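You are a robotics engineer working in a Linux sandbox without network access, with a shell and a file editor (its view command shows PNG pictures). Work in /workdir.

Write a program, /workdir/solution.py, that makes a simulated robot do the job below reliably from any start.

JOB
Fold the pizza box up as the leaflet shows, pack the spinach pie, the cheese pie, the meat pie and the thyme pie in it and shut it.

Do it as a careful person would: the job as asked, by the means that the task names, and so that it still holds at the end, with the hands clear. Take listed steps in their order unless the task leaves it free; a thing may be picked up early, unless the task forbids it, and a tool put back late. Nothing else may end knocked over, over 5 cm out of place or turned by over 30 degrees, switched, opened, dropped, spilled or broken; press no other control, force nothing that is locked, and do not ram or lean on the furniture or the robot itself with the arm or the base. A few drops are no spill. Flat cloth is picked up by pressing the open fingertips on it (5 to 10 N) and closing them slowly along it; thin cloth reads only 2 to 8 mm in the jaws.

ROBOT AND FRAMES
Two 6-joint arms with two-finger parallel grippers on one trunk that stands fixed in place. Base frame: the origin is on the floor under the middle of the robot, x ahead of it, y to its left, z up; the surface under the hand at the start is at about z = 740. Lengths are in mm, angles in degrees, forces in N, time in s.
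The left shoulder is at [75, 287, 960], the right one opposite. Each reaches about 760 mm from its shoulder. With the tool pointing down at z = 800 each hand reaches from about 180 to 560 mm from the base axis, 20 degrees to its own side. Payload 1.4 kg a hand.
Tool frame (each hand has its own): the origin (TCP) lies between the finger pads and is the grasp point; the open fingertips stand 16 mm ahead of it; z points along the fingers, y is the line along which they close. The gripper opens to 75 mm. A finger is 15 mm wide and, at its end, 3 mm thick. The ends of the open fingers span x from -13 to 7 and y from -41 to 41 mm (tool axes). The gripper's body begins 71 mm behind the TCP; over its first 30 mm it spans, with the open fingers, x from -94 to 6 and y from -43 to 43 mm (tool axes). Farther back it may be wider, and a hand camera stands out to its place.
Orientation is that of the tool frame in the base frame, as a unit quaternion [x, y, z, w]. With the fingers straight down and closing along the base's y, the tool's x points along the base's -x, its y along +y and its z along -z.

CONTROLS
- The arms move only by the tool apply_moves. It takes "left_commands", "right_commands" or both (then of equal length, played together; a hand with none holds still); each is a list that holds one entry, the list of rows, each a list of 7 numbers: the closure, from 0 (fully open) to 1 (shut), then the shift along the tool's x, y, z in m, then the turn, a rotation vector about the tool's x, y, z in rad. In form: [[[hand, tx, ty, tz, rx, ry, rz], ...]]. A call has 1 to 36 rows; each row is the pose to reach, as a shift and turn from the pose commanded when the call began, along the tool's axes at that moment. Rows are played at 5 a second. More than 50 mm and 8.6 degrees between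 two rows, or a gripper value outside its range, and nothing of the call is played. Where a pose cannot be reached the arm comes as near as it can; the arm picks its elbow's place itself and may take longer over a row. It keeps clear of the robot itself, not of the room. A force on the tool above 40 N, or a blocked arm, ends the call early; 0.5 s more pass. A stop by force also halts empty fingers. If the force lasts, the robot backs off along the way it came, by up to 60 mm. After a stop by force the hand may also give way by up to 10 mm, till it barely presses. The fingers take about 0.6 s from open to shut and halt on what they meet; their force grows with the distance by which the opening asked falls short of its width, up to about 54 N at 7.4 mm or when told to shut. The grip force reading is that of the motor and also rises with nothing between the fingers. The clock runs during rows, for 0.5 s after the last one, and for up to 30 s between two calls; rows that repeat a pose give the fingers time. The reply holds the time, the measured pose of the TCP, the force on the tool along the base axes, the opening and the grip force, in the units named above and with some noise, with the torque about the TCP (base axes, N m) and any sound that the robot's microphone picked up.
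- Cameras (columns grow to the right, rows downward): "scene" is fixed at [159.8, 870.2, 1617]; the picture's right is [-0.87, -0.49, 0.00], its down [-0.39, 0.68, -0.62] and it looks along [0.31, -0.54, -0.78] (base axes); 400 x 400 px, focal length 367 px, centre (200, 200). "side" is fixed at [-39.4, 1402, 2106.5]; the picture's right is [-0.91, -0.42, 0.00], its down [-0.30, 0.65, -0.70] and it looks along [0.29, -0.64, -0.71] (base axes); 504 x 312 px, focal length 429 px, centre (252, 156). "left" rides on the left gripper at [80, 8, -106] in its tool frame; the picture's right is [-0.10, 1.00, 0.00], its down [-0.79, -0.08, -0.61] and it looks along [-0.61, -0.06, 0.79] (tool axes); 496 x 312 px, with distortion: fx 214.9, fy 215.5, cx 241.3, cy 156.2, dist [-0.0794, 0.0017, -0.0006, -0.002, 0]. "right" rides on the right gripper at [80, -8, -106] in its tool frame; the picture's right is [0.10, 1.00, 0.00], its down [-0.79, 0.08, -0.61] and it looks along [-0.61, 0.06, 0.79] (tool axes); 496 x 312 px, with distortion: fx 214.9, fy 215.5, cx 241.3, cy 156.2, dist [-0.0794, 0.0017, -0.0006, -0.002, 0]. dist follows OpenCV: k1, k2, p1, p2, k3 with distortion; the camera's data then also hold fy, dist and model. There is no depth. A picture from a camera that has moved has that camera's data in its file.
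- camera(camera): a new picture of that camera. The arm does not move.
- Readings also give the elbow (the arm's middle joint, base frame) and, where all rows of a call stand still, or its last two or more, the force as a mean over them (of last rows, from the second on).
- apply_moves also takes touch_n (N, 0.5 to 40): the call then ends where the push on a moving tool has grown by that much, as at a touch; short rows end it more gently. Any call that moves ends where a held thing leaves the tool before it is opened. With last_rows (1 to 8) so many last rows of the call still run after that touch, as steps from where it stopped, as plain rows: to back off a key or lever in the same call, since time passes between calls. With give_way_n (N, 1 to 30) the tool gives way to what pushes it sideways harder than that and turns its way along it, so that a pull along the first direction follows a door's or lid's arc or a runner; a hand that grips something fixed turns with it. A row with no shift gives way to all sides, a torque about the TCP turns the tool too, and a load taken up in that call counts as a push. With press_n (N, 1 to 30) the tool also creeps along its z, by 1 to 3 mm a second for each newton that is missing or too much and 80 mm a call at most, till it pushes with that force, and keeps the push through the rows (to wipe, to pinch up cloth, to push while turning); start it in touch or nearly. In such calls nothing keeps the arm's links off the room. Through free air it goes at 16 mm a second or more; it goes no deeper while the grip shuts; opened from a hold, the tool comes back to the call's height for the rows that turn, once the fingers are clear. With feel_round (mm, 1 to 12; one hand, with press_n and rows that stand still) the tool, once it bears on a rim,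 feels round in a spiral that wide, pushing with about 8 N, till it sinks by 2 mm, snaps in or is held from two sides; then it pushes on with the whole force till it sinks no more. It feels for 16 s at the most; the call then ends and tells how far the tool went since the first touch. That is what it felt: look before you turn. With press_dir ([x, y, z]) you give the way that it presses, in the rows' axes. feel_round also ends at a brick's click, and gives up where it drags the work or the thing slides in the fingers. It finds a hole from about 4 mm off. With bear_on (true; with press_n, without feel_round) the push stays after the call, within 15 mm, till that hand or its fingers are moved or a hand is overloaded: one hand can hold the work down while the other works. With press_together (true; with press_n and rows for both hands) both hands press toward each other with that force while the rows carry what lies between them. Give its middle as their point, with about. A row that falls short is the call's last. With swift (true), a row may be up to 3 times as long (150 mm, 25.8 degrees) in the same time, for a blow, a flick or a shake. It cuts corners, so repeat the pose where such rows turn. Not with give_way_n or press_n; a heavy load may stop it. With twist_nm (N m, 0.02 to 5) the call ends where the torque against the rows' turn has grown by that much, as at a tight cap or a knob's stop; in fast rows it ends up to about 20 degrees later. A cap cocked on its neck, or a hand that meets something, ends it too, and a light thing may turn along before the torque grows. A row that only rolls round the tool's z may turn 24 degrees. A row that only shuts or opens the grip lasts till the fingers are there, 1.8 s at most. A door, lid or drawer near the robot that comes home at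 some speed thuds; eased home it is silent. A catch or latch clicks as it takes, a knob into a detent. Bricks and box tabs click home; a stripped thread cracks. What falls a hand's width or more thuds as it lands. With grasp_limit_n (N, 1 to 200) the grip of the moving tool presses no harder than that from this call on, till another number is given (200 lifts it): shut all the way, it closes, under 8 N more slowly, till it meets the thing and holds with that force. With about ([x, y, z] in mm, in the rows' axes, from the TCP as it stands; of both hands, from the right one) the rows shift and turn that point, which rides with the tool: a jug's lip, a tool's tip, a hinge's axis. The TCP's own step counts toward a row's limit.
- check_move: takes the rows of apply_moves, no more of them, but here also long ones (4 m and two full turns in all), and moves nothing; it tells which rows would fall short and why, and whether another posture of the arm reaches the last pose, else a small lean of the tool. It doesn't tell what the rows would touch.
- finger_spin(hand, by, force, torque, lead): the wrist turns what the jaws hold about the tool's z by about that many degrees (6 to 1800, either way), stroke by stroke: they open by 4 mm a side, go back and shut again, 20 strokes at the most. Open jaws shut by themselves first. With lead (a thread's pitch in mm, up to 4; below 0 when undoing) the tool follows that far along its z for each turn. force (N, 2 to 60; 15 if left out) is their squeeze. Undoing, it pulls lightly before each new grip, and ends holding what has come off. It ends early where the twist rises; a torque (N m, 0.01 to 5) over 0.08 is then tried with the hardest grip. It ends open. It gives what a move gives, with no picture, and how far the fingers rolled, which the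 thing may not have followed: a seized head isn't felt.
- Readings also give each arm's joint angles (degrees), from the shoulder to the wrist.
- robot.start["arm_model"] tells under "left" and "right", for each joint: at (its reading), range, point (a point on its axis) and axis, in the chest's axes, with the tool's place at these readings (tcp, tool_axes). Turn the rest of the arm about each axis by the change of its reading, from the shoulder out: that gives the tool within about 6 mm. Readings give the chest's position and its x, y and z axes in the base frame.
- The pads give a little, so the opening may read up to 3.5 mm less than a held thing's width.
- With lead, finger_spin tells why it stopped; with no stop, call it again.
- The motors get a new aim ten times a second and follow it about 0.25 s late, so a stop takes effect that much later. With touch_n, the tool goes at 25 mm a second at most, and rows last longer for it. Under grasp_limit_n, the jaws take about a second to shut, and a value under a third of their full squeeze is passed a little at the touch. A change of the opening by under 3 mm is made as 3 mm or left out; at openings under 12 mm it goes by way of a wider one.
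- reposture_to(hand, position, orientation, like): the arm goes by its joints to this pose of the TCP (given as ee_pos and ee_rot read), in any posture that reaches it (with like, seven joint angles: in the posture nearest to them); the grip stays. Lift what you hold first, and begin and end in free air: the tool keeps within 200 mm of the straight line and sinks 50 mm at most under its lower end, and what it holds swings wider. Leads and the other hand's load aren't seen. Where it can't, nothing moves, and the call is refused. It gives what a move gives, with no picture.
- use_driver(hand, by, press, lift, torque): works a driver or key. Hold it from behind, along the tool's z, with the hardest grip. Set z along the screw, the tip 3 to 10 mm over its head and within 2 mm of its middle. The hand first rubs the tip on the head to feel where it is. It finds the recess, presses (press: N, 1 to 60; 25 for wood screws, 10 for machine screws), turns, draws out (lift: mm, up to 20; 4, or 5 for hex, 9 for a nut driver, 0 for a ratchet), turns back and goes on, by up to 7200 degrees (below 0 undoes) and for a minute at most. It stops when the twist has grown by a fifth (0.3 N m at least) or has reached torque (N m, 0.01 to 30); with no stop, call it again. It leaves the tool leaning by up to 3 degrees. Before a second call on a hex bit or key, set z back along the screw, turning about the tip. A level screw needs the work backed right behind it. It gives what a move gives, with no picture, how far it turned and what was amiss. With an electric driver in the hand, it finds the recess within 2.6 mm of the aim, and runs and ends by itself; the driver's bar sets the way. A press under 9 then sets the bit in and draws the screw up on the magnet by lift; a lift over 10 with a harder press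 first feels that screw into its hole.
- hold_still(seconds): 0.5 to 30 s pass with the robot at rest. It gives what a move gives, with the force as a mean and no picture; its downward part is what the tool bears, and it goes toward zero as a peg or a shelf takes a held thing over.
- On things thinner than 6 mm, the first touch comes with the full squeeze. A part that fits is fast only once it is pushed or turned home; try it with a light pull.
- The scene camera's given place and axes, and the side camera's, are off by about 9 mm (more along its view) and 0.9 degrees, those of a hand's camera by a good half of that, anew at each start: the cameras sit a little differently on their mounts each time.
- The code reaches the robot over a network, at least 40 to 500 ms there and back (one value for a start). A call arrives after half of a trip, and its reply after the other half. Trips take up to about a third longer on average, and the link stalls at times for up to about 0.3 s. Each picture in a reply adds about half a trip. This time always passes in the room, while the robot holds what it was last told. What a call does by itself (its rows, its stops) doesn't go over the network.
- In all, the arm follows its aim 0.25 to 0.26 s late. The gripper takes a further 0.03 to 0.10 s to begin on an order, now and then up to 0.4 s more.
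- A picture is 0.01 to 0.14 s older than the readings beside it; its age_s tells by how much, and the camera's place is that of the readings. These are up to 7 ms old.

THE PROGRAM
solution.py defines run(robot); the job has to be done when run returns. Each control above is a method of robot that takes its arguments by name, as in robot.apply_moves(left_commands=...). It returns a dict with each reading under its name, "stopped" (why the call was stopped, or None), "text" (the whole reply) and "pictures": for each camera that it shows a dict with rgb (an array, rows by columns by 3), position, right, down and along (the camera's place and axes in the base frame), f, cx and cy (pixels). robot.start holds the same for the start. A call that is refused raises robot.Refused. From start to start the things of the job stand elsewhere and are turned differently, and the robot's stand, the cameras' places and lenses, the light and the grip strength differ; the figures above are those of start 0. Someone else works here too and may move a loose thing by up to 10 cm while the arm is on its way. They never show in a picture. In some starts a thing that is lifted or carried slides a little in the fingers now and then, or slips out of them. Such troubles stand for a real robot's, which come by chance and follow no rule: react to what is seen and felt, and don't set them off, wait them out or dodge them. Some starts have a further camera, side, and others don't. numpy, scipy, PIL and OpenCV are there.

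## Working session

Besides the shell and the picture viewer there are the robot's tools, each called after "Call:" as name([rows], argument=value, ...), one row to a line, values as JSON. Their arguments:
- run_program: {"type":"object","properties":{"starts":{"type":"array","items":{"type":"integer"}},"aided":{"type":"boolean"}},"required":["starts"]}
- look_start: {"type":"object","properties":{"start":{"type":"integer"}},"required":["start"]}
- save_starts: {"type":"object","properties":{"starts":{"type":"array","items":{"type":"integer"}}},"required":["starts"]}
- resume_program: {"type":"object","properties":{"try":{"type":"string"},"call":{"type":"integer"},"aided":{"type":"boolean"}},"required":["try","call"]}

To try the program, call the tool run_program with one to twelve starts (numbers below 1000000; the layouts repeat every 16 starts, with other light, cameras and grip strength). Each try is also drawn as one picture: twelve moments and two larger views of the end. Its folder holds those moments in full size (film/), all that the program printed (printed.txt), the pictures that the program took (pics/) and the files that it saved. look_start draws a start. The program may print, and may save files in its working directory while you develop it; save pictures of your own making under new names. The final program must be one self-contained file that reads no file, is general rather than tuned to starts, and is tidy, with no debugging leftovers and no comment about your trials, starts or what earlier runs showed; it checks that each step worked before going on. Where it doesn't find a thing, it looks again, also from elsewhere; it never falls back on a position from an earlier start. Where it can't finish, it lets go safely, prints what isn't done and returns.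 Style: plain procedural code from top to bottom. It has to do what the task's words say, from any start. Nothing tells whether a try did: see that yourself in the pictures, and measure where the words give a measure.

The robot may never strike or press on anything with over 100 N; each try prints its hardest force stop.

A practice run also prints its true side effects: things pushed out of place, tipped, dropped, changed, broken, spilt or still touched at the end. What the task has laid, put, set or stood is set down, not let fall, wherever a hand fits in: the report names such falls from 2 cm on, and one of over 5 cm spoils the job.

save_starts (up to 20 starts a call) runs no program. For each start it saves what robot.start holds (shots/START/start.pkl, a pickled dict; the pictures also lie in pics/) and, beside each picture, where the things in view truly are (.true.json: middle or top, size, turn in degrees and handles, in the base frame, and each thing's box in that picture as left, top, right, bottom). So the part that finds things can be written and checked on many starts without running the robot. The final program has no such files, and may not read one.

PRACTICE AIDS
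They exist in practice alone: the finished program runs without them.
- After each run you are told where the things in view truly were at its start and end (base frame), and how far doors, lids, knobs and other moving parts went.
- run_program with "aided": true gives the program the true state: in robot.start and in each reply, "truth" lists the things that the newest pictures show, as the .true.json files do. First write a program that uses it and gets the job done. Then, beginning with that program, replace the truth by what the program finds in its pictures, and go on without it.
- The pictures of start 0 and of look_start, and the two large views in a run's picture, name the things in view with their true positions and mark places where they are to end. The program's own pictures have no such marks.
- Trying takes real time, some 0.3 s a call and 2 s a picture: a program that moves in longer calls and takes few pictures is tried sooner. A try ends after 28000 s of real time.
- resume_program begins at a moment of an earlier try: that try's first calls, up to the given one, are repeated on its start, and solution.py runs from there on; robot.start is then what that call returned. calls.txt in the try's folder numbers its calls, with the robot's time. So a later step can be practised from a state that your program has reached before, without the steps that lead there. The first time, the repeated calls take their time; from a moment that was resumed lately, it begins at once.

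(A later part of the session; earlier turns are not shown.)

```bash
cd /workdir; wc -l src/*.py; cat src/60_pies.py
```

```text
    55 src/00_head.py
    74 src/10_arm.py
    98 src/20_box.py
   385 src/30_see.py
   270 src/40_move.py
   862 src/50_steps.py
   319 src/60_pies.py
   144 src/70_job.py
    28 src/75_run.py
    96 src/80_dev.py
  2331 total
# ---------------------------------------------------------------- the tray

def see_tray(job, near, reach, distance=290):
    """Looks for the tray with the right hand's camera. Tells if it is seen."""
    if not view_from(job, "right", level(near, 0), distance):
        return False
    place, score = find_tray(job, look(job, "right")[0], np.asarray(near, float), reach)
    if score > 0.42:
        job.tray = place
    return score > 0.42


def locate_tray(job):
    """Finds the tray, searching the table to the right of the box if it isn't where it is expected."""
    spots = [(x, y) for y in (-150, -300, -20) for x in (420, 600)]
    if job.tray is None:
        place, score = find_tray(job, look(job, "scene")[0], np.array([480.0, -200.0]), 300)
        first = [place[:2]] if score > 0.35 else []
    else:
        first = [job.tray[:2]]
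    for spot in first + spots:
        if see_tray(job, spot, 200, 350) and see_tray(job, job.tray[:2], 50):
            if not job.tray_touched:
                job.tray_home = job.tray.copy()
            return
    raise Failed("the tray is not to be found")


def rim_grip(place, style, rise):
    """The pose with the jaws astride one of the tray's four rims."""
    quarter, side, lean, back = style
    out = turn(UP, place[2] + quarter)[:, 0]
    ahead = side * cross(out, UP)
    R = tool_axes(rising(ahead, lean - 90), side * out)
    return level(place, TRAY_FLOOR + 2.5 + rise) + (94 if quarter % 180 else 84) * out - back * ahead - R @ TIP, R


def slide_tray(job, goal):
    """Slides the tray by its rim to a place."""
    hand = "right"
    for _ in range(4):
        goal[2] = job.tray[2] + (goal[2] - job.tray[2] + 90) % 180 - 90
        if np.linalg.norm((goal - job.tray) * (1, 1, 1.5)) < 16:
            return
        way = np.degrees(np.arctan2(*(goal - job.tray)[1::-1])) - job.tray[2]
        quarters = sorted((0, 90, 180, 270), key=lambda quarter: -abs(np.cos(np.radians(quarter - way))))
        styles = [(quarter, side, lean, back) for back in (0, 55) for lean in (0, 12, 24, 34, 42)
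                  for quarter in quarters for side in (1, -1)]
        style = choose(job, hand, styles, lambda style: [(*rim_grip(place, style, rise), 24)
                                                         for place in (job.tray, goal) for rise in (70, 0)], 14)
        if style is None:
            raise Failed("the tray's rim is out of reach")
        travel(job, hand, *rim_grip(job.tray, style, 110), 75)
        place, score = find_tray(job, look(job, hand)[0], job.tray[:2], 30)
        LOGP('   slide', style, goal, place, '%.2f' % score)
        place[2] = job.tray[2] + (place[2] - job.tray[2] + 90) % 180 - 90
        if score > 0.3 and abs(place[2] - job.tray[2]) < 8:
            start, job.tray, job.tray_touched = place, place, True
            follow(job, hand, [(*rim_grip(start, style, 30), 24)], speed=14, grasp_limit_n=200)
            touch_down(job, hand, *rim_grip(start, style, 0), 24, 3)
            follow(job, hand, [(*rim_grip(start, style, 1), 24)], rest=0)
            settle(job, hand, *rim_grip(start, style, 0), 24, within=1.5)
            move_jaws(job, hand, 0, 5)
            if 0.5 < opening_of(job, hand) < 8:
                follow(job, hand, [(*rim_grip(start + share * (goal - start), style, 3), 0)
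                                   for share in np.linspace(0, 1, 5)], speed=8, spin=2)
                settle(job, hand, *rim_grip(goal, style, 1), 0, within=3)
                job.tray = goal.copy()
            move_jaws(job, hand, 22, 3)
            follow(job, hand, [(*rim_grip(job.tray, style, 70), 22)])
        locate_tray(job)
    raise Failed("the tray does not slide to its place")


def clear_tray(job):
    """Slides the tray, if need be, out of the way of the box's front and well within reach."""
    x = max(FRONT_PLACE[0], job.table_edge + 60)
    front = placed(panel_frames(np.r_[x, FRONT_PLACE[1:], np.zeros(14)]), EDGE_PANEL, EDGE_POINT)[EDGE_PANEL >= NAMES.index("front")]

    def trouble(place):
        reach = np.linalg.norm(place[:2] - job.arm["right"].points[0][:2])
        crowding = max(0, 35 - from_tray(place, front)) + max(0, 20 - from_tray(place, level((x, FRONT_PLACE[1] - 160), 0)))
        return np.linalg.norm(place - job.tray) + 6 * crowding + 6 * max(0, reach - 550)

    places = [job.tray + (dx, dy, 0) for dx in range(-150, 41, 10) for dy in range(-240, 41, 10)]
    places = [place for place in places if min(job.tray[0], job.table_edge + 120) <= place[0] <= max(job.tray[0], job.far_limit - 130)]
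    goal = min(places, key=trouble)
    felt = job.tray[1] + (TRAY @ turn(UP, job.tray[2])[:2, :2].T)[:, 1].min() + 10
    while goal[1] - 75 < felt and tap(job, "right", level((min(goal[0], 480), felt - 32), 0)):
        felt -= 32
    goal = min((place for place in places if place[1] - 75 >= felt), key=trouble)
    LOGP('tray', job.tray, 'felt', felt, 'goal', goal)
    if np.linalg.norm(goal - job.tray) > 24:
        slide_tray(job, goal)


def push_box(job, length):
    """Pushes the box back by its front wall."""
    def pose_at(style, v, height):
        R = heading(job) @ turn(UP, -style[1]) @ tool_axes(rising(np.array([0, 1, 0]), style[0] - 90), (-1, 0, 0))
        return at(job, 0, v, height) - R @ TIP, R, 0

    path = [(-125, 85), (-125, 25), (length - 106, 25), (length - 125, 25), (length - 135, 85)]
    style = choose(job, "right", [(lean, swing) for lean in (30, 40) for swing in (0, 20, 35)],
                   lambda style: [pose_at(style, *place) for place in path[:2]] + [pose_at(style, path[2][0], 110)], 12)
    if style is None:
        raise Failed("the front wall is out of reach")
    travel(job, "right", *pose_at(style, *path[0]))
    recheck(job, "right")
    follow(job, "right", [pose_at(style, *place) for place in path[1:]], speed=7)
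    for index, value in enumerate(at(job, 0, length, 0)[:2]):
        loosen(job, index, 10, value)
    unsettle(job, 0, 6)
    look_at_lid(job)


def return_tray(job):
    """Puts the tray back where it stood."""
    if not job.tray_touched:
        return
    locate_tray(job)
    if np.linalg.norm(job.tray[:2] - job.tray_home[:2]) < 16 and abs((job.tray[2] - job.tray_home[2] + 90) % 180 - 90) < 10:
        return
    box = placed(panel_frames(job.x[BOX]), EDGE_PANEL, EDGE_POINT)
    length = next((length for length in range(0, 400, 5) if from_tray(job.tray_home, box + length * heading(job)[:, 1]) > 22), 0)
    if length:
        push_box(job, length + 8)
    slide_tray(job, job.tray_home.copy())


# ---------------------------------------------------------------- the pies

GENTLE = 1.6
# A crust stands out by so much less on the box's card than on the tray.
ON_CARD = 0.14
SLOTS = [(30, 34), (-42, 34), (30, -38), (-42, -38)]
SLOTS += [(u, v) for u in (-55, -25, 10, 50) for v in (-52, -10, 25, 58)]


def floor_at(job, point):
    """The height of what a pie at this point stands on."""
    if from_tray(job.tray, level(point, 0)) == 0:
        return TRAY_FLOOR
    return 2 * HALF_CARD if from_card(panel_frames(job.x[BOX]), level(point, HALF_CARD)) == 0 else 0.0


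def in_box(job, point):
    return np.abs((point[:2] - job.x[:2]) @ heading(job)[:2, :2]).max() < 62


def pie_grip(point, floor, way, lean, rise):
    """The pose with the pads round a pie's middle, the fingers leaning toward a direction."""
    ahead = turn(UP, way)[:, 0]
    R = tool_axes(rising(ahead, lean - 90), cross(UP, ahead))
    return level(point, floor + 3.5 + rise) + (1 + 0.13 * lean) * ahead - R @ TIP, R


def pie_ways(name, place):
    """The directions from which a pie can be taken by two parallel sides, each with the point between those."""
    if name == "spinach":
        return [(place[2] + corner + side, place[:2] + 6 * turn(UP, place[2] + corner)[:2, 0])
                for corner in (0, 120, 240) for side in (90, -90)]
    return [(place[2] + way, place[:2]) for way in range(0, 360, 90 if name == "meat" else 15)]


def packed_places(job):
    return [at(job, *spot, 0)[:2] for spot in job.packed.values()]


def see_pie(job, name, first):
    """Finds a pie, looking first round one point, then all round the tray and the box. Gives it and the others seen."""
    tray, box = job.tray[:2], job.x[:2]
    spots = [first, tray, box, (tray + box) / 2] + [tray + step for step in ((0, -120), (-120, 0), (120, 0), (0, 120))]
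    for sure, spot in [(sure, spot) for sure in (0.56, 0.42) for spot in spots]:
        if not view_from(job, "right", level(spot, 0), 290):
            continue
        view = look(job, "right")[0]
        found = {each: find_pie(job, view, each, spot, 130, floor_at(job, spot)) for each in PIES}
        place, score = found.pop(name)
        LOGP('   see', name, spot, '%.2f' % score, place, when=score < 0.56)
        if score <= sure and spot is first and in_box(job, first):
            place, score = find_pie(job, view, name, first, 18, 2 * HALF_CARD)
            score += 0.15
        if 0.2 < score <= sure - ON_CARD * in_box(job, place) and view_from(job, "right", level(place, 0), 230):
            place, score = find_pie(job, look(job, "right")[0], name, place[:2], 25, floor_at(job, place))
            LOGP('   closer %.2f' % score, place)
        if score > sure - ON_CARD * in_box(job, place) and all(np.linalg.norm(place[:2] - other) > 30 for other in packed_places(job)):
            return place, [other[:2] for other, fit in found.values() if fit > 0.42]
    raise Failed("the %s pie is not to be found" % name)


def beyond_rim(place, half, points):
    """How far points lie outside an oblong; below 0 they are inside it."""
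    out = np.abs((points - place[:2]) @ turn(UP, place[2])[:2, :2]) - half
    return np.linalg.norm(np.maximum(out, 0), axis=-1) + np.minimum(out.max(-1), 0)


def finger_room(job, way, point, lean, opening, others):
    """The room that the open fingers have round a point, to other pies, to the tray's rim and to the box's walls."""
    def fingers(*lengthwise):
        return np.array([turn(UP, way)[:2, :2] @ (x, side * (opening / 2 + 4)) for x in lengthwise for side in (1, -1)]) + point

    rooms = [np.linalg.norm(fingers(-14, 0, 10) - other, axis=1).min() - 29 for other in others]
    for place, half, height in ((job.tray, (85, 95), 14), (job.x[:3], (95, 98), 55)):
        ends = fingers(-8 - height * np.tan(np.radians(lean)), 0, 4 + height * np.tan(np.radians(42 - lean)))
        rooms.append((np.sign(beyond_rim(place, half, point)) * beyond_rim(place, half, ends)).min() - 3)
    return min(rooms)


def grip_style(job, ways, floor, opening, others, leans):
    """The handiest of the directions (with their points) and leans for the right hand to stand astride a pie."""
    def awkwardness(style):
        way, point, lean = style
        away = point - job.arm["right"].points[0][:2]
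        askew = abs((way - np.degrees(np.arctan2(away[1], away[0])) + 180) % 360 - 180)
        return 0.4 * askew + abs(lean - leans[0]) + 12 * max(0, 7 - finger_room(job, *style, opening, others))

    styles = sorted([(way, point, lean) for way, point in ways for lean in leans], key=awkwardness)
    return choose(job, "right", styles[:60], lambda style: [(*pie_grip(style[1], floor, style[0], style[2], rise), opening)
                                                            for rise in (70, 0)], 6)


def slot_style(job, opening, lean):
    """A free place in the box, and how the hand stands there, leaning as nearly by so much as may be."""
    others = packed_places(job)
    leans = [lean] + [each for each in (0, 8, 16, 22, 28, 34) if each != lean]
    for slot in SLOTS:
        point = at(job, *slot, 0)[:2]
        if all(np.linalg.norm(point - other) > 63 for other in others):
            ways = [(job.x[2] + way, point) for way in range(-30, 121, 15)]
            if style := grip_style(job, ways, 2 * HALF_CARD, opening, others, leans):
                return style
    raise Failed("no free place in the box is in reach")


def close_gently(job, width):
    """Shuts the right jaws step by step round a pie of about this width, till they press lightly. Gives their setting."""
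    for opening in width + 3.2 * np.arange(3, -4, -1):
        move_jaws(job, "right", opening, 3)
        if job.reading["right_grip_force"] > GENTLE:
            break
    return opening


def carry_pie(job, name, place, others, missed):
    """Takes a pie gently, not from a direction that has missed it, and sets it down in the box. Gives where it should now be."""
    hand, floor = "right", floor_at(job, place)
    wide, width = (74, 54.5) if name == "spinach" else (68, 48.6)
    lean = slot_style(job, wide - 5, 10)[2]
    ways, leans = pie_ways(name, place), [lean, 0, 8, 16, 22, 28, 34, 40]
    untried = [option for option in ways if all(abs((option[0] - way + 90) % 180 - 90) > 25 for way in missed)]
    style = grip_style(job, untried, floor, wide, others, leans) or grip_style(job, ways, floor, wide, others, leans)
    if style is None:
        raise Failed("the %s pie is out of reach" % name)
    way, point, lean = style
    slot_way, slot, slot_lean = slot_style(job, wide - 5, lean)
    travel(job, hand, *pie_grip(point, floor, way, lean, 70), 75)
    seen, score = find_pie(job, look(job, hand)[0], name, place[:2], 25, floor)
    LOGP(name, 'take %.0f %d' % (way, lean), seen - place, '%.2f' % score, 'put %.0f %d' % (slot_way, slot_lean), to_box(job, level(slot, 0))[:2])
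    if score < 0.38:
        return place[:2]
    way, point = min(pie_ways(name, seen if PIES[name][1] else np.r_[seen[:2], way]), key=lambda option: abs((option[0] - way + 180) % 360 - 180))
    follow(job, hand, [(*pie_grip(point, floor, way, lean, 26), wide)], speed=12, grasp_limit_n=200)
    settle(job, hand, *pie_grip(point, floor, way, lean, 26), wide, within=1.5)
    grip = pie_grip(point, floor, way, lean, 0)
    touch_down(job, hand, *grip, wide, floor + 0.5 + 4 * np.sin(np.radians(lean)))
    follow(job, hand, [(grip[0] + UP, grip[1], wide)], rest=0)
    settle(job, hand, *grip, wide, within=1.5)
    snug = close_gently(job, width)
    LOGP('   gripped', opening_of(job, hand), job.reading['right_grip_force'])
    follow(job, hand, [(*pie_grip(point, floor, way, lean, 14), snug)], speed=5, rest=4)
    LOGP('   lifted', opening_of(job, hand), job.reading['right_grip_force'])
    if opening_of(job, hand) > width + 9 or job.reading["right_grip_force"] < 0.7:
        follow(job, hand, [(*pie_grip(point, floor, way, lean, 4), snug)], speed=5)
        move_jaws(job, hand, wide, 5)
        follow(job, hand, [(*pie_grip(point, floor, way, lean, 70), wide)])
        missed.append(way)
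        job.tray_touched = True
        return point
    slot_way, low = way + (slot_way - way + 180) % 360 - 180, 1.5 + 26 * abs(np.sin(np.radians(slot_lean - lean)))
    path = [pie_grip(point, floor, way, lean, 30)]
    for share in np.linspace(0, 1, 13):
        spot = point + share * (slot - point)
        from_box = np.linalg.norm(np.maximum(np.abs((spot - job.x[:2]) @ heading(job)[:2, :2]) - 104, 0))
        path.append(pie_grip(spot, floor, way + share * (slot_way - way), lean + share * (slot_lean - lean), np.interp(from_box, (55, 110), (66, 30))))
    down = pie_grip(slot, 2 * HALF_CARD, slot_way, slot_lean, low)
    stopped = follow(job, hand, [(*step, snug) for step in path], speed=11)
    LOGP('   held', opening_of(job, hand), job.reading['right_grip_force'])
    if stopped and "left the tool" in stopped:
        nudge(job, hand, 15 * UP)
        return pose(job, hand)[0][:2]
    if stopped:
        follow(job, hand, [(*path[-1], snug)])
    settle(job, hand, *path[-1], snug, tries=1, within=2)
    nudge(job, hand, down[0] + 6 * UP - path[-1][0])
    settle(job, hand, *down, snug, within=1.5)
    move_jaws(job, hand, wide - 5, 5)
    nudge(job, hand, 66 * UP)
    return slot


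def pack_pie(job, name):
    """Carries a pie over till it is seen to lie well inside the box."""
    if name in job.packed:
        return
    locate_tray(job)
    spot, missed = job.tray[:2], []
    for attempt in range(7):
        unsettle(job, 1.5, 0.3)
        observe(job, "scene")
        place, others = see_pie(job, name, spot)
        if in_box(job, place):
            job.packed[name] = (place[:2] - job.x[:2]) @ heading(job)[:2, :2]
            LOGP('   packed', to_box(job, level(place, 0))[:2], [(t['centre'], t['tilt']) for t in [job.robot.truth.get(name + ' pie')] if t])
            return
        if attempt:
            locate_tray(job)
        spot = carry_pie(job, name, place, others, missed)
    raise Failed("the %s pie does not get into the box" % name)
```

```bash
cd /workdir; cat src/70_job.py src/75_run.py; grep -v "^ *$" runs/072_start85/log.txt | cut -c1-220 | head -120
```

```text
# ---------------------------------------------------------------- the job

WALL_PLACE, FAR_WALL_PLACE, FRONT_PLACE = (398, 230, 2), (380, 230, 2), (385, 120, 6)
EARS = ("near back ear", "far back ear", "far front ear", "near front ear")


def find_blank(job):
    """Finds the flat blank, and learns from looking at it how the left arm truly stands."""
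    job.x[:3] = 430, 200, 0
    for spot in (None, (430, 250), (400, 450), (480, 50)):
        if spot:
            park(job, "right")
            view_from(job, "left", level(spot, 0), 420)
        views = look(job, "scene", "left") if spot else look(job, "scene")
        place, score = max((find_box(job, view) for view in views), key=lambda found: found[1])
        fit = supposing(job, views, list(zip(range(3), (30, 30, 4), place)))
        if score > 0.4 and fit.share > 0.5:
            break
    else:
        raise Failed("the blank is not to be found")
    job.x, job.P = fit.x, fit.P
    calibrate(job, "left", [(0, 60, 330, 0, 0), (0, 200, 300, 50, 0), (0, -60, 300, -60, 0),
                            (-40, 30, 260, -90, 10), (-40, 30, 260, 90, 10)])
    job.far_limit = placed(panel_frames(job.x[BOX]), EDGE_PANEL, EDGE_POINT)[:, 0].max() + 55


def make_room(job):
    park(job, "left")
    calibrate(job, "right", [(0, -150, 330, 0, 0), (0, -170, 280, 40, 10)])
    locate_tray(job)
    feel_table_edge(job)
    park(job, "left")
    clear_tray(job)
    park(job, "right")


def raise_sides(job):
    first, second = ("near side", "far side") if job.x[0] >= 400 else ("far side", "near side")
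    raise_flap(job, first, 50)
    for name in (second, first):
        raise_flap(job, name, *((84, FAR_WALL_PLACE) if name == "far side" else (68, WALL_PLACE)))


def fold_ears(job):
    shift_box(job, WALL_PLACE)
    survey(job, (0, 200), way=90)
    calibrate(job, "right", [(0, -120, 330, 0, 0), (0, -150, 280, -60, 0), (0, -120, 280, 50, 10), (0, -60, 260, -50, 20)])
    for u, swing, names in ((-62, 0, EARS[:3]), (62, 15, EARS[3:])):
        names = [name for name in names if job.x[CREASE[name]] < 70]
        if names:
            hold = hold_box(job, "right", [(u, -195)], facing_from(job, "right", u, -195) + swing, (34, 25), 16)
            for name in names:
                fold_ear(job, name)
            survey(job, (0, 100), way=0)
            let_go(job, "right", hold)
    park(job, "right")


def look_at_front(job):
    """Tells if the front wall stands rolled over."""
    for name, angle in (("front", 89.5), ("top", 84), ("inner", 95), ("near side", 89), ("far side", 89)):
        loosen(job, CREASE[name], 1, angle)
    survey(job, (0, -60), way=0, guesses=[
        [(CREASE[name], 10, angle) for name, angle in zip(("front", "top", "inner"), angles)]
        for angles in ((5, 3, 3), (25, 3, 3), (50, 3, 3), (50, 55, 45), (50, 30, 85))])
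    return job.x[CREASE["front"]] > 80


def fold_front(job):
    if job.setbacks and not look_at_front(job):
        job.clicks = 0
    shift_box(job, FRONT_PLACE)
    clamp = clamp_side(job)
    latch_front(job, roll_front(job, clamp))
    park(job, "right")
    let_go(job, "left", clamp)
    if not look_at_front(job):
        raise Failed("the front wall does not stay rolled over")


def raise_lid_flaps(job):
    survey(job, (0, 250))
    for name, least in (("near wing", 87), ("far wing", 87), ("flap", 81)):
        raise_flap(job, name, least, FRONT_PLACE)


def raise_back_wall(job):
    shift_box(job, FRONT_PLACE)
    park(job, "left")
    hold = hold_box(job, "right", [(45, 0), (30, 0), (10, 0), (0, -20)], 88, (35, 28), 13)
    raise_back(job)
    let_go(job, "right", hold)
    park(job, "right")
    survey(job, (0, 200), way=0, distance=330, guesses=[[(CREASE["back"], 6, angle)] for angle in (5, 48)])
    if job.x[CREASE["back"]] < 12:
        raise Failed("the back wall does not stay up")


def pack_pies(job):
    park(job, "left")
    for name in PIES:
        pack_pie(job, name)
    park(job, "right")


def shut_box(job):
    survey(job, (0, 200), way=0, distance=330, guesses=LID_GUESSES if job.setbacks else ())
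    shut_lid(job, guard_front(job))
    park(job, "right")
    if not look_at_lid(job):
        raise Failed("the lid is not shut")


def check_lid(job):
    if not look_at_lid(job):
        shut_box(job)


def tidy_up(job):
    park(job, "left")
    return_tray(job)
    park(job, "right")


def back_off(job):
    """Lets go of whatever the hands hold, lifts them clear and looks again."""
    for hand in HANDS[::-1]:
        try:
            resume(job, hand)
            p, R = aimed_pose(job, hand)
            if p[2] < TABLE + 130:
                move_jaws(job, hand, min(opening_of(job, hand) + 20, 75), 4)
                follow(job, hand, [(p + 30 * UP, R, job.grip[hand]), (p + 80 * UP, lean_back(job, hand, p, 12) @ R, job.grip[hand])])
            park(job, hand)
        except (Failed, job.robot.Refused) as trouble:
            print("The %s hand could not draw back: %s." % (hand, trouble))
    unsettle(job, 8, 3)
    observe(job, "scene", "left")


STEPS = [("find the blank", find_blank), ("make room", make_room), ("raise the side walls", raise_sides),
         ("fold the ears in", fold_ears), ("roll the front wall over", fold_front),
         ("raise the lid's wings and flap", raise_lid_flaps), ("raise the back wall", raise_back_wall),
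         ("pack the pies", pack_pies), ("shut the lid", shut_box)]


def attempt(job, words, step):
    """Does a step, drawing back and trying anew where it goes wrong. Tells if it got done."""
    for job.setbacks in range(4):
        try:
            step(job)
            DONE(job, words)
            return True
        except (Failed, job.robot.Refused) as trouble:
            print("Could not %s: %s." % (words, str(trouble).splitlines()[0]))
            FAILED(job, trouble)
            back_off(job)
            TELL(job, 'backed off')
    return False


def run(robot):
    job = begin(robot)
    undone = []
    for words, step in STEPS:
        if undone or not attempt(job, words, step):
            undone.append(words)
    if not attempt(job, "put the tray back", tidy_up):
        undone.append("put the tray back")
    if STEPS[-1][0] not in undone and not attempt(job, "keep the lid shut", check_lid):
        undone.append("keep the lid shut")
    print("Not done: %s." % "; ".join(undone) if undone else "The box is folded, packed and shut.")
   fit () 0.80/0 0.80/-319 0.80/-319 0.80/-310
== kept 22 0 t=30
table edge 179.00917167667
tray [ 326. -245.   36.] felt -357.7955585254886 goal [ 316. -265.   36.]
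== kept 41 1 t=57
  #62 fs pinch 0,1 tilt 44/45 op 48.3 -> est 15 true nan at [298.1 149.5   5.2] sh 0.98
  #98 fs pinch 0,1 tilt 45/45 op 39.4 -> est 35 true nan at [297.4 148.8   4.8] sh 0.96
  #132 fs stand 84,1 tilt 47/48 op 2.0  #136 fs parted 84,1 tilt 45/48 op 12.9  #140 fs pressed 84,1 tilt 46/48 op 12.9 -> est 81 true nan at [286.8 149.4   3.1] sh 0.97
shift ('far side', 40, 1) [374. 230.   2.] [372.1 228.    2.3]
  #197 ns pinch -84,-1 tilt 44/45 op 0.0 -> est 1 true nan at [367.  226.6   1. ] sh 0.97
Could not raise the side walls: left hand would fall short: row 1 (row 1: the arm would meet the robot's body; short by 5.0 mm and 3.0 degrees; another posture of the arm reaches the last pose).
FAILED left hand would fall short: row 1 (row 1: the arm would meet the robot's body; short by 5.0 mm and 3.0 degrees; another posture of the arm reaches the ['raise_sides', 'raise_flap', 'pinch_flap', 'follow', 'play', 
== kept 230 failed
The left hand could not draw back: left hand would fall short: row 6, 7, 8, 9, 10, 11 (row 6: the arm would meet the robot's body; short by 5.0 mm and 1.0 degrees; no clear posture reaches the last pose from here; it doe
#237 backed off est [366.4 225.2   0.9] fs=80 ns=1 ffe=-1 fbe=-3 sh 0.95
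      T:  |
Could not raise the side walls: left hand would fall short: row 1, 2, 3, 4 (row 1: the arm would meet the robot's body; short by 14.0 mm and 0.0 degrees; no clear posture reaches the last pose from here; it does with the
FAILED left hand would fall short: row 1, 2, 3, 4 (row 1: the arm would meet the robot's body; short by 14.0 mm and 0.0 degrees; no clear posture reaches the ['raise_sides', 'raise_flap', 'pinch_flap', 'straddle', 'trave
== kept 238 failed
The left hand could not draw back: left hand would fall short: row 6, 7, 8, 9, 10, 11 (row 6: the arm would meet the robot's body; short by 6.0 mm and 2.0 degrees; no clear posture reaches the last pose from here; it doe
#245 backed off est [366.8 225.    1. ] fs=80 ns=1 ffe=-1 fbe=-3 sh 0.97
      T:  |
   fit ('left',) 0.79/0 0.93/5724 0.93/5722
   fit ('scene',) 0.72/0 0.72/-246 0.72/-234
shift ('far side', 40, 1) [380 266   6] [386.9 238.7   5.2]
   fit ('left',) 0.74/0 0.73/-221 0.73/-202
   fit ('scene',) 0.70/0 0.72/-229 0.72/-230
shift ('far side', 40, 1) [380 266   6] [384.6 245.9   5.3]
  #308 ns pinch -84,-1 tilt 44/45 op 48.6 -> est 21 true nan at [387.1 246.4   5.8] sh 0.74
  #340 ns stand 84,-1 tilt 46/48 op 2.0  #344 ns parted 84,-1 tilt 46/48 op 13.6  #348 ns pressed 84,-1 tilt 46/48 op 13.9   fit ('scene',) 0.75/0 0.75/-216 0.75/-255 0.75/-267 0.76/-183 0.75/-255 0.75/-231 0.76/-147 0.7
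 -> est 83 true nan at [401.9 247.9   5.1] sh 0.75
#364 raise the side walls est [401.9 247.9   5.1] fs=85 ns=83 ffe=-1 nfe=-2 fbe=-3 nbe=-2 sh 0.75
      T:  |
== kept 364 2 t=453
   fit ('left',) 0.67/0 0.67/-264 0.67/-264
   fit ('scene',) 0.73/0 0.73/-233 0.73/-233
shift ('near side', 40, 1) [374. 230.   2.] [375.5 230.9   2.1]
near back ear (-1, 12, 0) -1 2.4
   fit ('left', 'scene') 0.62/0 0.62/-253 0.62/-247 0.62/-245 0.62/-259 0.62/-251 0.62/-251 0.62/-258 0.62/-257 0.62/-253 0.62/-247 0.62/-251
   fit ('left',) 0.75/0 0.72/989 0.74/-739 0.74/-177 0.71/969 0.74/-653 0.21/-13482 0.18/-15373 0.20/-14781
Could not fold the ears in: the far back ear does not stay in.
FAILED the far back ear does not stay in ['fold_ears', 'fold_ear']
== kept 450 failed
   fit ('scene', 'left') 0.66/0 0.66/43 0.66/93 0.66/-277
#465 backed off est [376.7 222.7   1.8] fs=77 ns=87 ffe=-1 nfe=-2 fbe=-39 nbe=87 sh 0.66
      T:  |
   fit ('scene',) 0.70/0 0.70/-249 0.70/-244
shift ('near side', 40, 1) [374 230   8] [374.5 229.9   8. ]
   fit ('scene',) 0.68/0 0.68/-243 0.68/-249 0.68/-256
   fit ('left',) 0.73/0 0.74/-323 0.73/-176 0.73/-199 0.74/-341 0.73/-142 0.22/-12522 0.25/-11143 0.24/-11698
Could not fold the ears in: the far back ear does not stay in.
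FAILED the far back ear does not stay in ['fold_ears', 'fold_ear']
== kept 530 failed
   fit ('scene', 'left') 0.66/0 0.67/233 0.68/257 0.66/-249
#545 backed off est [377.7 225.7   8.2] fs=70 ns=87 ffe=-1 nfe=-2 fbe=-38 nbe=86 sh 0.68
      T:  |
   fit ('left',) 0.76/0 0.76/-427 0.76/-397
shift ('far side', 40, 1) [372 266   6] [373.4 231.4   7.8]
   fit ('left',) 0.76/0 0.76/-242 0.76/-231
shift ('far side', 40, 1) [372 266   6] [373.1 230.4   7.8]
   fit ('left',) 0.77/0 0.77/-212 0.77/-215
shift ('far side', 40, 1) [372 266   6] [372.9 230.8   7.8]
   fit ('left',) 0.74/0 0.75/-316 0.74/-221 0.74/-255 0.74/-524 0.74/-210 0.74/-240 0.74/-511 0.74/-192
Could not fold the ears in: the far back ear does not stay in.
FAILED the far back ear does not stay in ['fold_ears', 'fold_ear']
== kept 644 failed
   fit ('scene', 'left') 0.70/0 0.70/-242 0.70/-243 0.70/-245
#659 backed off est [371.6 223.6   7.1] fs=67 ns=87 ffe=-1 nfe=-2 fbe=-37 nbe=88 sh 0.70
      T:  |
   fit () 0.72/0 0.74/-199 0.74/-191 0.74/-206
   fit ('left',) 0.74/0 0.74/-364 0.73/-218 0.74/-256 0.73/-559 0.73/-158 0.74/-248 0.73/-867 0.73/-153
Could not fold the ears in: the far back ear does not stay in.
FAILED the far back ear does not stay in ['fold_ears', 'fold_ear']
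== kept 703 failed
#717 backed off est [366.5 214.6   6.1] fs=65 ns=87 ffe=-2 nfe=-2 fbe=-36 nbe=88 sh 0.71
      T:  |
#721 put the tray back est [366.5 214.6   6.1] fs=65 ns=87 ffe=-2 nfe=-2 fbe=-36 nbe=88 sh 0.71
      T:  |
== kept 721 9 t=970
Not done: fold the ears in; roll the front wall over; raise the lid's wings and flap; raise the back wall; pack the pies; shut the lid.
```

```bash
cd /workdir; cat src/00_head.py src/10_arm.py src/40_move.py
```

```text
"""Folds a pizza box from its flat blank, packs four pies into it and shuts it."""
import re
from types import SimpleNamespace

import cv2
import numpy as np
from scipy.spatial.transform import Rotation

TABLE = 740.0
HANDS = ("left", "right")
UP = np.array([0.0, 0.0, 1.0])


class Failed(Exception):
    """A step could not be done."""


# ---------------------------------------------------------------- small geometry

def turn(axis, degrees):
    x, y, z = axis
    c, s = np.cos(np.radians(degrees)), np.sin(np.radians(degrees))
    k = 1 - c
    return np.array([[c + x * x * k, x * y * k - z * s, x * z * k + y * s],
                     [y * x * k + z * s, c + y * y * k, y * z * k - x * s],
                     [z * x * k - y * s, z * y * k + x * s, c + z * z * k]])


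def from_vector(degrees):
    size = np.linalg.norm(degrees)
    return turn(np.asarray(degrees) / size, size) if size > 1e-9 else np.eye(3)


def to_vector(R):
    return np.degrees(Rotation.from_matrix(R).as_rotvec())


def unit(v):
    v = np.asarray(v, float)
    return v / (np.linalg.norm(v, axis=-1, keepdims=True) + 1e-12)


def cross(a, b):
    return np.stack([a[..., 1] * b[..., 2] - a[..., 2] * b[..., 1],
                     a[..., 2] * b[..., 0] - a[..., 0] * b[..., 2],
                     a[..., 0] * b[..., 1] - a[..., 1] * b[..., 0]], -1)


def tool_axes(z, y):
    """The tool's axes with the fingers along z, closing as nearly along y as may be."""
    z = unit(z)
    x = unit(cross(np.asarray(y, float), z))
    return np.array([x, cross(z, x), z]).T


# ---------------------------------------------------------------- the arms

JOINTS = [0, 1, 3, 4, 5, 6]
LINK_MASS = np.array([1.2, 0.8, 0.45, 0.4, 0.7])
# How an arm differs from its readings: joint offsets, joint scale, sag per N m,
# place and lean of its foot, place and lean of its camera.
OFFSET, SCALE, SAG, FOOT, MOUNT = slice(0, 6), slice(6, 12), slice(12, 16), slice(16, 22), slice(22, 28)
ARM_MEAN = np.r_[np.zeros(12), 0.0, 0.4, 0.6, 0.3, np.zeros(12)]
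ARM_SPREAD = np.r_[[2.0] * 3, [3.0] * 3, [1.0] * 6, 0.2, 0.4, 0.6, 0.6, 9, 7, 4, 1, 1.2, 1, 4, 4, 4, 0.5, 0.5, 0.5]
MID_JOINTS = np.array([0, 20, 90, 60, 90, 0])


def make_arm(start, hand):
    model = start["arm_model"][hand]
    chest, axes = np.array(start["chest position"]), np.array(start["chest axes"]).T
    return SimpleNamespace(
        at=np.array(model["at"])[JOINTS], range=np.array(model["range"])[JOINTS],
        points=np.array(model["point"])[JOINTS] @ axes.T + chest,
        axes=unit(np.array(model["axis"])[JOINTS] @ axes.T), tcp=axes @ model["tcp"] + chest,
        R=Rotation.from_matrix(axes @ np.array(model["tool_axes"]).T).as_matrix())


def forward(arm, q):
    """The tool's place and axes, and each joint's place and axis, at these joint angles."""
    R, t = np.eye(3), np.zeros(3)
    points, axes = np.empty((6, 3)), np.empty((6, 3))
    for i in range(6):
        points[i], axes[i] = R @ arm.points[i] + t, R @ arm.axes[i]
        R = R @ turn(arm.axes[i], q[i] - arm.at[i])
        t = points[i] - R @ arm.points[i]
    return R @ arm.tcp + t, R @ arm.R, points, axes


def weight_torques(p, R, points, axes):
    centres = np.vstack([(points[1:4] + points[2:5]) / 2, points[5], p + R @ [-40, 0, -80]])
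    arms = [LINK_MASS[j - 1:] @ (centres[j - 1:] - points[j]) for j in range(1, 5)]
    return 9.81e-3 * (cross(np.array(arms), -UP) * axes[1:5]).sum(1)


def true_forward(arm, errors, q):
    """Where the tool truly is when the joints read q."""
    sag = np.r_[0, errors[SAG] * weight_torques(*forward(arm, q)), 0]
    p, R, points, axes = forward(arm, q + errors[OFFSET] + errors[SCALE] * (q - MID_JOINTS) / 100 + sag)
    lean, foot = from_vector(errors[FOOT][3:]), arm.points[0]
    shift = foot + errors[FOOT][:3] - lean @ foot
    return lean @ p + shift, lean @ R, points @ lean.T + shift, axes @ lean.T


def error_effects(arm, errors, q, point):
    """Shift (mm) and turn (degrees) of a point on the tool for a unit of each of the arm's errors."""
    p, R, points, axes = true_forward(arm, errors, q)
    joint = np.vstack([np.radians(cross(axes, point - points)).T, axes.T])
    foot = np.eye(6)
    foot[:3, 3:] = np.radians(cross(np.eye(3), point - arm.points[0])).T
    return np.hstack([joint, joint * (q - MID_JOINTS) / 100, joint[:, 1:5] * weight_torques(p, R, points, axes),
                      foot, np.zeros((6, 6))])


def inverse(arm, errors, p, R, q):
    """Joint readings that bring the tool truly to a pose, and how far they fall short of it."""
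    for _ in range(40):
        now, axes_now, points, axes = true_forward(arm, errors, q)
        miss = np.r_[p - now, 3.5 * to_vector(R @ axes_now.T)]
        if np.linalg.norm(miss) < 0.1:
            break
        J = np.vstack([np.radians(cross(axes, now - points)).T, 3.5 * axes.T])
        step = np.linalg.solve(J.T @ J + 0.005 * np.eye(6), J.T @ miss)
        moved = np.clip(q + step * min(1, 25 / np.abs(step).max()), arm.range[:, 0] + 1, arm.range[:, 1] - 1)
        if np.abs(moved - q).max() < 0.005:
            break
        q = moved
    return q, np.linalg.norm(miss)


# ---------------------------------------------------------------- moving
# Poses are true ones; the estimate of the arm's errors turns them into commands.

TIP = np.array([2.0, 0.0, 16.0])
STIFFNESS = np.array([160.0, 80.0, 80.0, 12.0, 10.5, 11.0])
TRUNK = (np.array([-150.0, -430.0, 800.0]), np.array([152.0, 430.0, 850.0]))
TRAY_BLOCK = np.array([87.0, 97.0, 24.0])


def begin(robot):
    start = robot.start
    job = SimpleNamespace(robot=robot, arm={hand: make_arm(start, hand) for hand in HANDS},
                          q={}, aim={}, told={}, grip={}, clicks=0, setbacks=0, tray=None, tray_home=None, tray_touched=False, packed={})
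    job.x = np.r_[np.zeros(17), ARM_MEAN, ARM_MEAN, np.zeros(12)]
    job.P = np.diag(np.r_[30, 30, 4, [0.2] * 14, ARM_SPREAD, ARM_SPREAD, FIXED_SPREAD, FIXED_SPREAD] ** 2)
    note(job, start)
    for hand in HANDS:
        resume(job, hand)
        job.grip[hand] = start[hand + "_opening"]
    return job


def note(job, reply):
    job.reading = reply
    for hand in HANDS:
        q = np.array(reply[hand + "_joint angles"])[JOINTS]
        p, R, points, axes = forward(job.arm[hand], q)
        J = np.radians(cross(axes, p - points)).T
        job.q[hand] = q + J.T @ np.linalg.solve(J @ J.T + 4 * np.eye(3), reply[hand + "_ee_pos"] - p)


def listen(job, reply):
    job.clicks += sum(line.count("click") for line in reply["text"].splitlines() if line.startswith("heard"))
    return reply


def resume(job, hand):
    """Takes the pose that the arm has for the one commanded, as at the start or after a stop."""
    job.aim[hand] = job.q[hand].copy()
    job.told[hand] = forward(job.arm[hand], job.q[hand])[:2]


def pose(job, hand):
    return true_forward(job.arm[hand], job.x[PART[hand]], job.q[hand])[:2]


def aimed_pose(job, hand):
    return true_forward(job.arm[hand], job.x[PART[hand]], job.aim[hand])[:2]


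def opening_of(job, hand):
    return job.reading[hand + "_opening"]


def force_on(job, hand):
    return np.array(job.reading.get(hand + "_mean force", job.reading[hand + "_wrist_force"]))


def solve(job, hand, p, R, q=None, within=1.0):
    """The joint readings for a pose, or None if it is out of reach."""
    q, miss = inverse(job.arm[hand], job.x[PART[hand]], p, R, job.aim[hand] if q is None else q)
    return q if miss < within else None


def hand_points(opening):
    """Points on the hand behind its fingertips, in tool axes."""
    points = [(x, y, z) for x in (6, -44, -94) for y in (-43, 0, 43) for z in (-71, -101)]
    points += [(x, side * (opening / 2 + out), -60) for side in (-1, 1) for x, out in ((6, 20), (-35, 15), (-72, 8))]
    points += [(92, y, z) for y in (-22, 22) for z in (-92, -122)] + [(45, 0, -112)]
    points += [(-44 + 40 * np.cos(a), 40 * np.sin(a), z) for a in np.arange(6) * np.pi / 3 for z in (-140, -190)]
    return np.array(points)


def from_block(points, low, high):
    return np.linalg.norm(np.maximum(np.maximum(low - points, points - high), 0), axis=-1).min()


def from_capsule(points, a, b, radius):
    share = np.clip((points - a) @ (b - a) / ((b - a) @ (b - a)), 0, 1)
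    return np.linalg.norm(points - a - share[:, None] * (b - a), axis=1).min() - radius


def from_card(frames, points):
    return min(from_block((points - t) @ R, (*outline.min(0), -HALF_CARD), (*outline.max(0), HALF_CARD))
               for R, t, outline in zip(*frames, OUTLINES))


def from_tray(place, points):
    return from_block((points - (*place[:2], TABLE)) @ turn(UP, place[2]), -TRAY_BLOCK, TRAY_BLOCK)


def clearance(job, hand, q, opening, frames, tips=False):
    """The room (mm) left between a hand and the robot, the table, the tray and the box."""
    p, R, joints, _ = true_forward(job.arm[hand], job.x[PART[hand]], q)
    points = hand_points(opening)
    if tips:
        points = np.vstack([points, [(x, y * opening / 2, z) for x, z in ((2, 16), (-25, -15)) for y in (-1, 1)]])
    points = points @ R.T + p
    other = HANDS[hand == "left"]
    room = [(from_block(points, *TRUNK) - 25) / 2, from_block(joints[3:5], *TRUNK) - 70, points[:, 2].min() - TABLE - 8,
            from_capsule(points, joints[0] - 70 * UP, joints[1], 96), from_capsule(points, joints[1], joints[2], 55),
            from_card(frames, points) - 6]
    room += [from_capsule(points, a, b, radius + 20) for a, b, radius in arm_capsules(job, other, job.q[other])]
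    if job.tray is not None:
        room.append(from_tray(job.tray, points) - 8)
    return min(room)


def ease(job, hand, poses):
    """How much room and joint travel is left over a list of (place, axes, opening); below 0 it can't be done."""
    q, least, limits, frames = MID_JOINTS * 1.0, np.inf, job.arm[hand].range, panel_frames(job.x[BOX])
    for p, R, opening in poses:
        q = solve(job, hand, p, R, q)
        if q is None:
            return -np.inf
        travel_left = min((q - limits[:, 0]).min() - 3, (limits[:, 1] - q).min() - 3, (q[2] - 25) / 2, 158 - q[2])
        least = min(least, 2 * travel_left, clearance(job, hand, q, opening, frames))
        if least < 0:
            break
    return least


def choose(job, hand, styles, poses_of, enough=20):
    """The first of the styles whose poses leave enough room, else the roomiest that can be done, else None."""
    best, most = None, 0
    for style in styles:
        room = ease(job, hand, poses_of(style))
        if room >= enough:
            return style
        if room >= most:
            best, most = style, room
    return best


def downward(job, hand, point, lean, roll):
    """Tool axes with the fingers leaning out from the arm's foot toward a point, rolled about their length."""
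    away = point - job.arm[hand].points[0]
    return turn(UP, np.degrees(np.arctan2(away[1], away[0]))) @ turn((0, 1, 0), -lean) @ turn(UP, roll) \
        @ np.diag([-1.0, 1.0, -1.0])


def play(job, hand, steps, sliding=False, **options):
    """Plays a list of (joint readings, opening) as rows. Gives why it was stopped, or None.
    With sliding, card is meant to slide between the jaws, and the rows go on after a stop for that."""
    steps = list(steps)
    while steps:
        (p0, R0), rows = job.told[hand], []
        for q, opening in steps[:36]:
            p, R = forward(job.arm[hand], q)[:2]
            rows.append([float(np.clip(1 - opening / 75, 0, 1)), *((p - p0) @ R0 / 1000).tolist(),
                         *np.radians(to_vector(R0.T @ R)).tolist()])
            if np.linalg.norm(rows[-1][4:]) > 2.5:
                break
        commands = {hand + "_commands": [rows]}
        verdict = listen(job, job.robot.check_move(**commands))["text"]
        if "fall short" in verdict:
            raise Failed(verdict)
        reply = job.robot.apply_moves(**commands, **options)
        note(job, reply)
        listen(job, reply)
        job.told[hand], job.aim[hand], job.grip[hand] = (p, R), q, opening
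        done = len(rows)
        if reply["stopped"]:
            for each in HANDS:
                resume(job, each)
            row = re.search(r"row (\d+).*left the tool", reply["stopped"])
            if not (sliding and row):
                return reply["stopped"]
            done = min(int(row[1]), done) - 1
            steps[done:done + 1] = [(q, steps[done][1]) for q in joint_steps(job.arm[hand], job.aim[hand], steps[done][0])]
        steps = steps[done:]
    return None


def follow(job, hand, way, speed=10.0, spin=4.0, rest=1, **options):
    """Goes along straight lines through the poses of way, each (place, axes, opening)."""
    q, (p0, R0), steps = job.aim[hand], aimed_pose(job, hand), []
    for p, R, opening in way:
        swing = to_vector(R @ R0.T)
        count = int(max(np.linalg.norm(p - p0) / speed, np.linalg.norm(swing) / spin)) + 1
        for share in np.arange(1, count + 1) / count:
            q = solve(job, hand, p0 + share * (p - p0), from_vector(share * swing) @ R0, q, 4)
            if q is None:
                raise Failed("a pose is out of the %s arm's reach" % hand)
            steps.append((q, opening))
        p0, R0 = p, R
    return play(job, hand, steps + steps[-1:] * rest, **options)


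def joint_steps(arm, q0, q):
    poses = [forward(arm, q0 + share * (q - q0))[:2] for share in np.linspace(0, 1, 11)]
    pace = max(max(np.linalg.norm(b[0] - a[0]) / 38, np.linalg.norm(to_vector(b[1] @ a[1].T)) / 7.5)
               for a, b in zip(poses, poses[1:]))
    count = int(10 * pace) + 1
    return [q0 + (q - q0) * (i + 1) / count for i in range(count)]


def lean_back(job, hand, point, degrees):
    """The turn that leans a hand at this point back toward its arm's foot, which lengthens its reach."""
    return turn(unit(cross(point - job.arm[hand].points[0], UP)), degrees)


def travel(job, hand, p, R, opening):
    """Goes by the joints through free air, as high and as far out as it must."""
    if np.abs(job.aim[hand] - job.q[hand]).max() > 2:
        resume(job, hand)
    goals = (solve(job, hand, p, lean_back(job, hand, p, lean) @ R, MID_JOINTS * 1.0) for lean in (0, 6, 12, 18))
    q0, q = job.aim[hand], next((goal for goal in goals if goal is not None), None)
    if q is None:
        raise Failed("a pose is out of the %s arm's reach" % hand)
    frames, wide = panel_frames(job.x[BOX]), max(opening, job.grip[hand])
    needed = min(15, *(clearance(job, hand, end, wide, frames, True) - 3 for end in (q0, q)))
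    paths = []
    for rise, out in ((0, 0), (6, 0), (12, 0), (4, 15), (20, 0), (12, 15), (8, 30), (30, 0), (20, 30), (42, 0)):
        lift = np.array([0, 0.6 * out - rise, -out, 0.6 * rise + 0.4 * out, 0, 0])
        stops = np.clip([q0, q0 + lift, q + lift, q] if rise else [q0, q], *(job.arm[hand].range + (1, -1)).T)
        path = [step for a, b in zip(stops, stops[1:]) for step in joint_steps(job.arm[hand], a, b)]
        paths.append((min(clearance(job, hand, step, wide, frames, True) for step in path), path))
        if paths[-1][0] >= needed:
            break
    room, path = max(paths, key=lambda option: option[0])
    if room < min(needed, 0) - 5:
        raise Failed("the %s hand has no free way" % hand)
    if play(job, hand, [(step, opening) for step in path + path[-1:] * 2]):
        raise Failed("the %s hand was stopped on its way" % hand)


def bearing(job, hand, p, R, force, point):
    """The pose to command so that the soft arm rests at (p, R) and pushes with this force at the point."""
    q = solve(job, hand, p, R, within=4)
    if q is None:
        raise Failed("a pose is out of the %s arm's reach" % hand)
    arm, errors = job.arm[hand], job.x[PART[hand]]
    points, axes = true_forward(arm, errors, q)[2:]
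    give = np.degrees(cross(axes, point - points) @ force / 1000 / STIFFNESS)
    return true_forward(arm, errors, q + give * min(1, 21 / (np.abs(give).max() + 1e-9)))[:2]


def pressing(job, hand, p, R, newtons, point):
    """As bearing, for a push down that spares the soft wrist as far as friction allows."""
    line = point - (p + R @ (-44, 0, -190))
    slant = line[:2] / -line[2]
    slant *= min(1, 0.2 / (np.linalg.norm(slant) + 1e-9))
    return bearing(job, hand, p, R, newtons * np.r_[slant, -1], point)


def settle(job, hand, p, R, opening, tries=2, within=1.0):
    """Takes out what the joints' friction leaves between the tool and a pose."""
    for _ in range(tries):
        now, axes = pose(job, hand)
        if np.linalg.norm(now - p) < within and np.linalg.norm(to_vector(R @ axes.T)) < 0.6 * within:
            break
        aim, aim_axes = aimed_pose(job, hand)
        follow(job, hand, [(aim + p - now, R @ axes.T @ aim_axes, opening)])


def nudge(job, hand, step, **options):
    """Shifts the commanded pose slowly, keeping whatever it makes up for."""
    p, R = aimed_pose(job, hand)
    return follow(job, hand, [(p + step, R, job.grip[hand])], speed=4, **options)


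def move_jaws(job, hand, opening, rest, **options):
    return follow(job, hand, [(*aimed_pose(job, hand), opening)], rest=rest, **options)


def look(job, *cameras):
    return [make_view(job, camera, listen(job, job.robot.camera(camera=camera))["pictures"][camera]) for camera in cameras]
```

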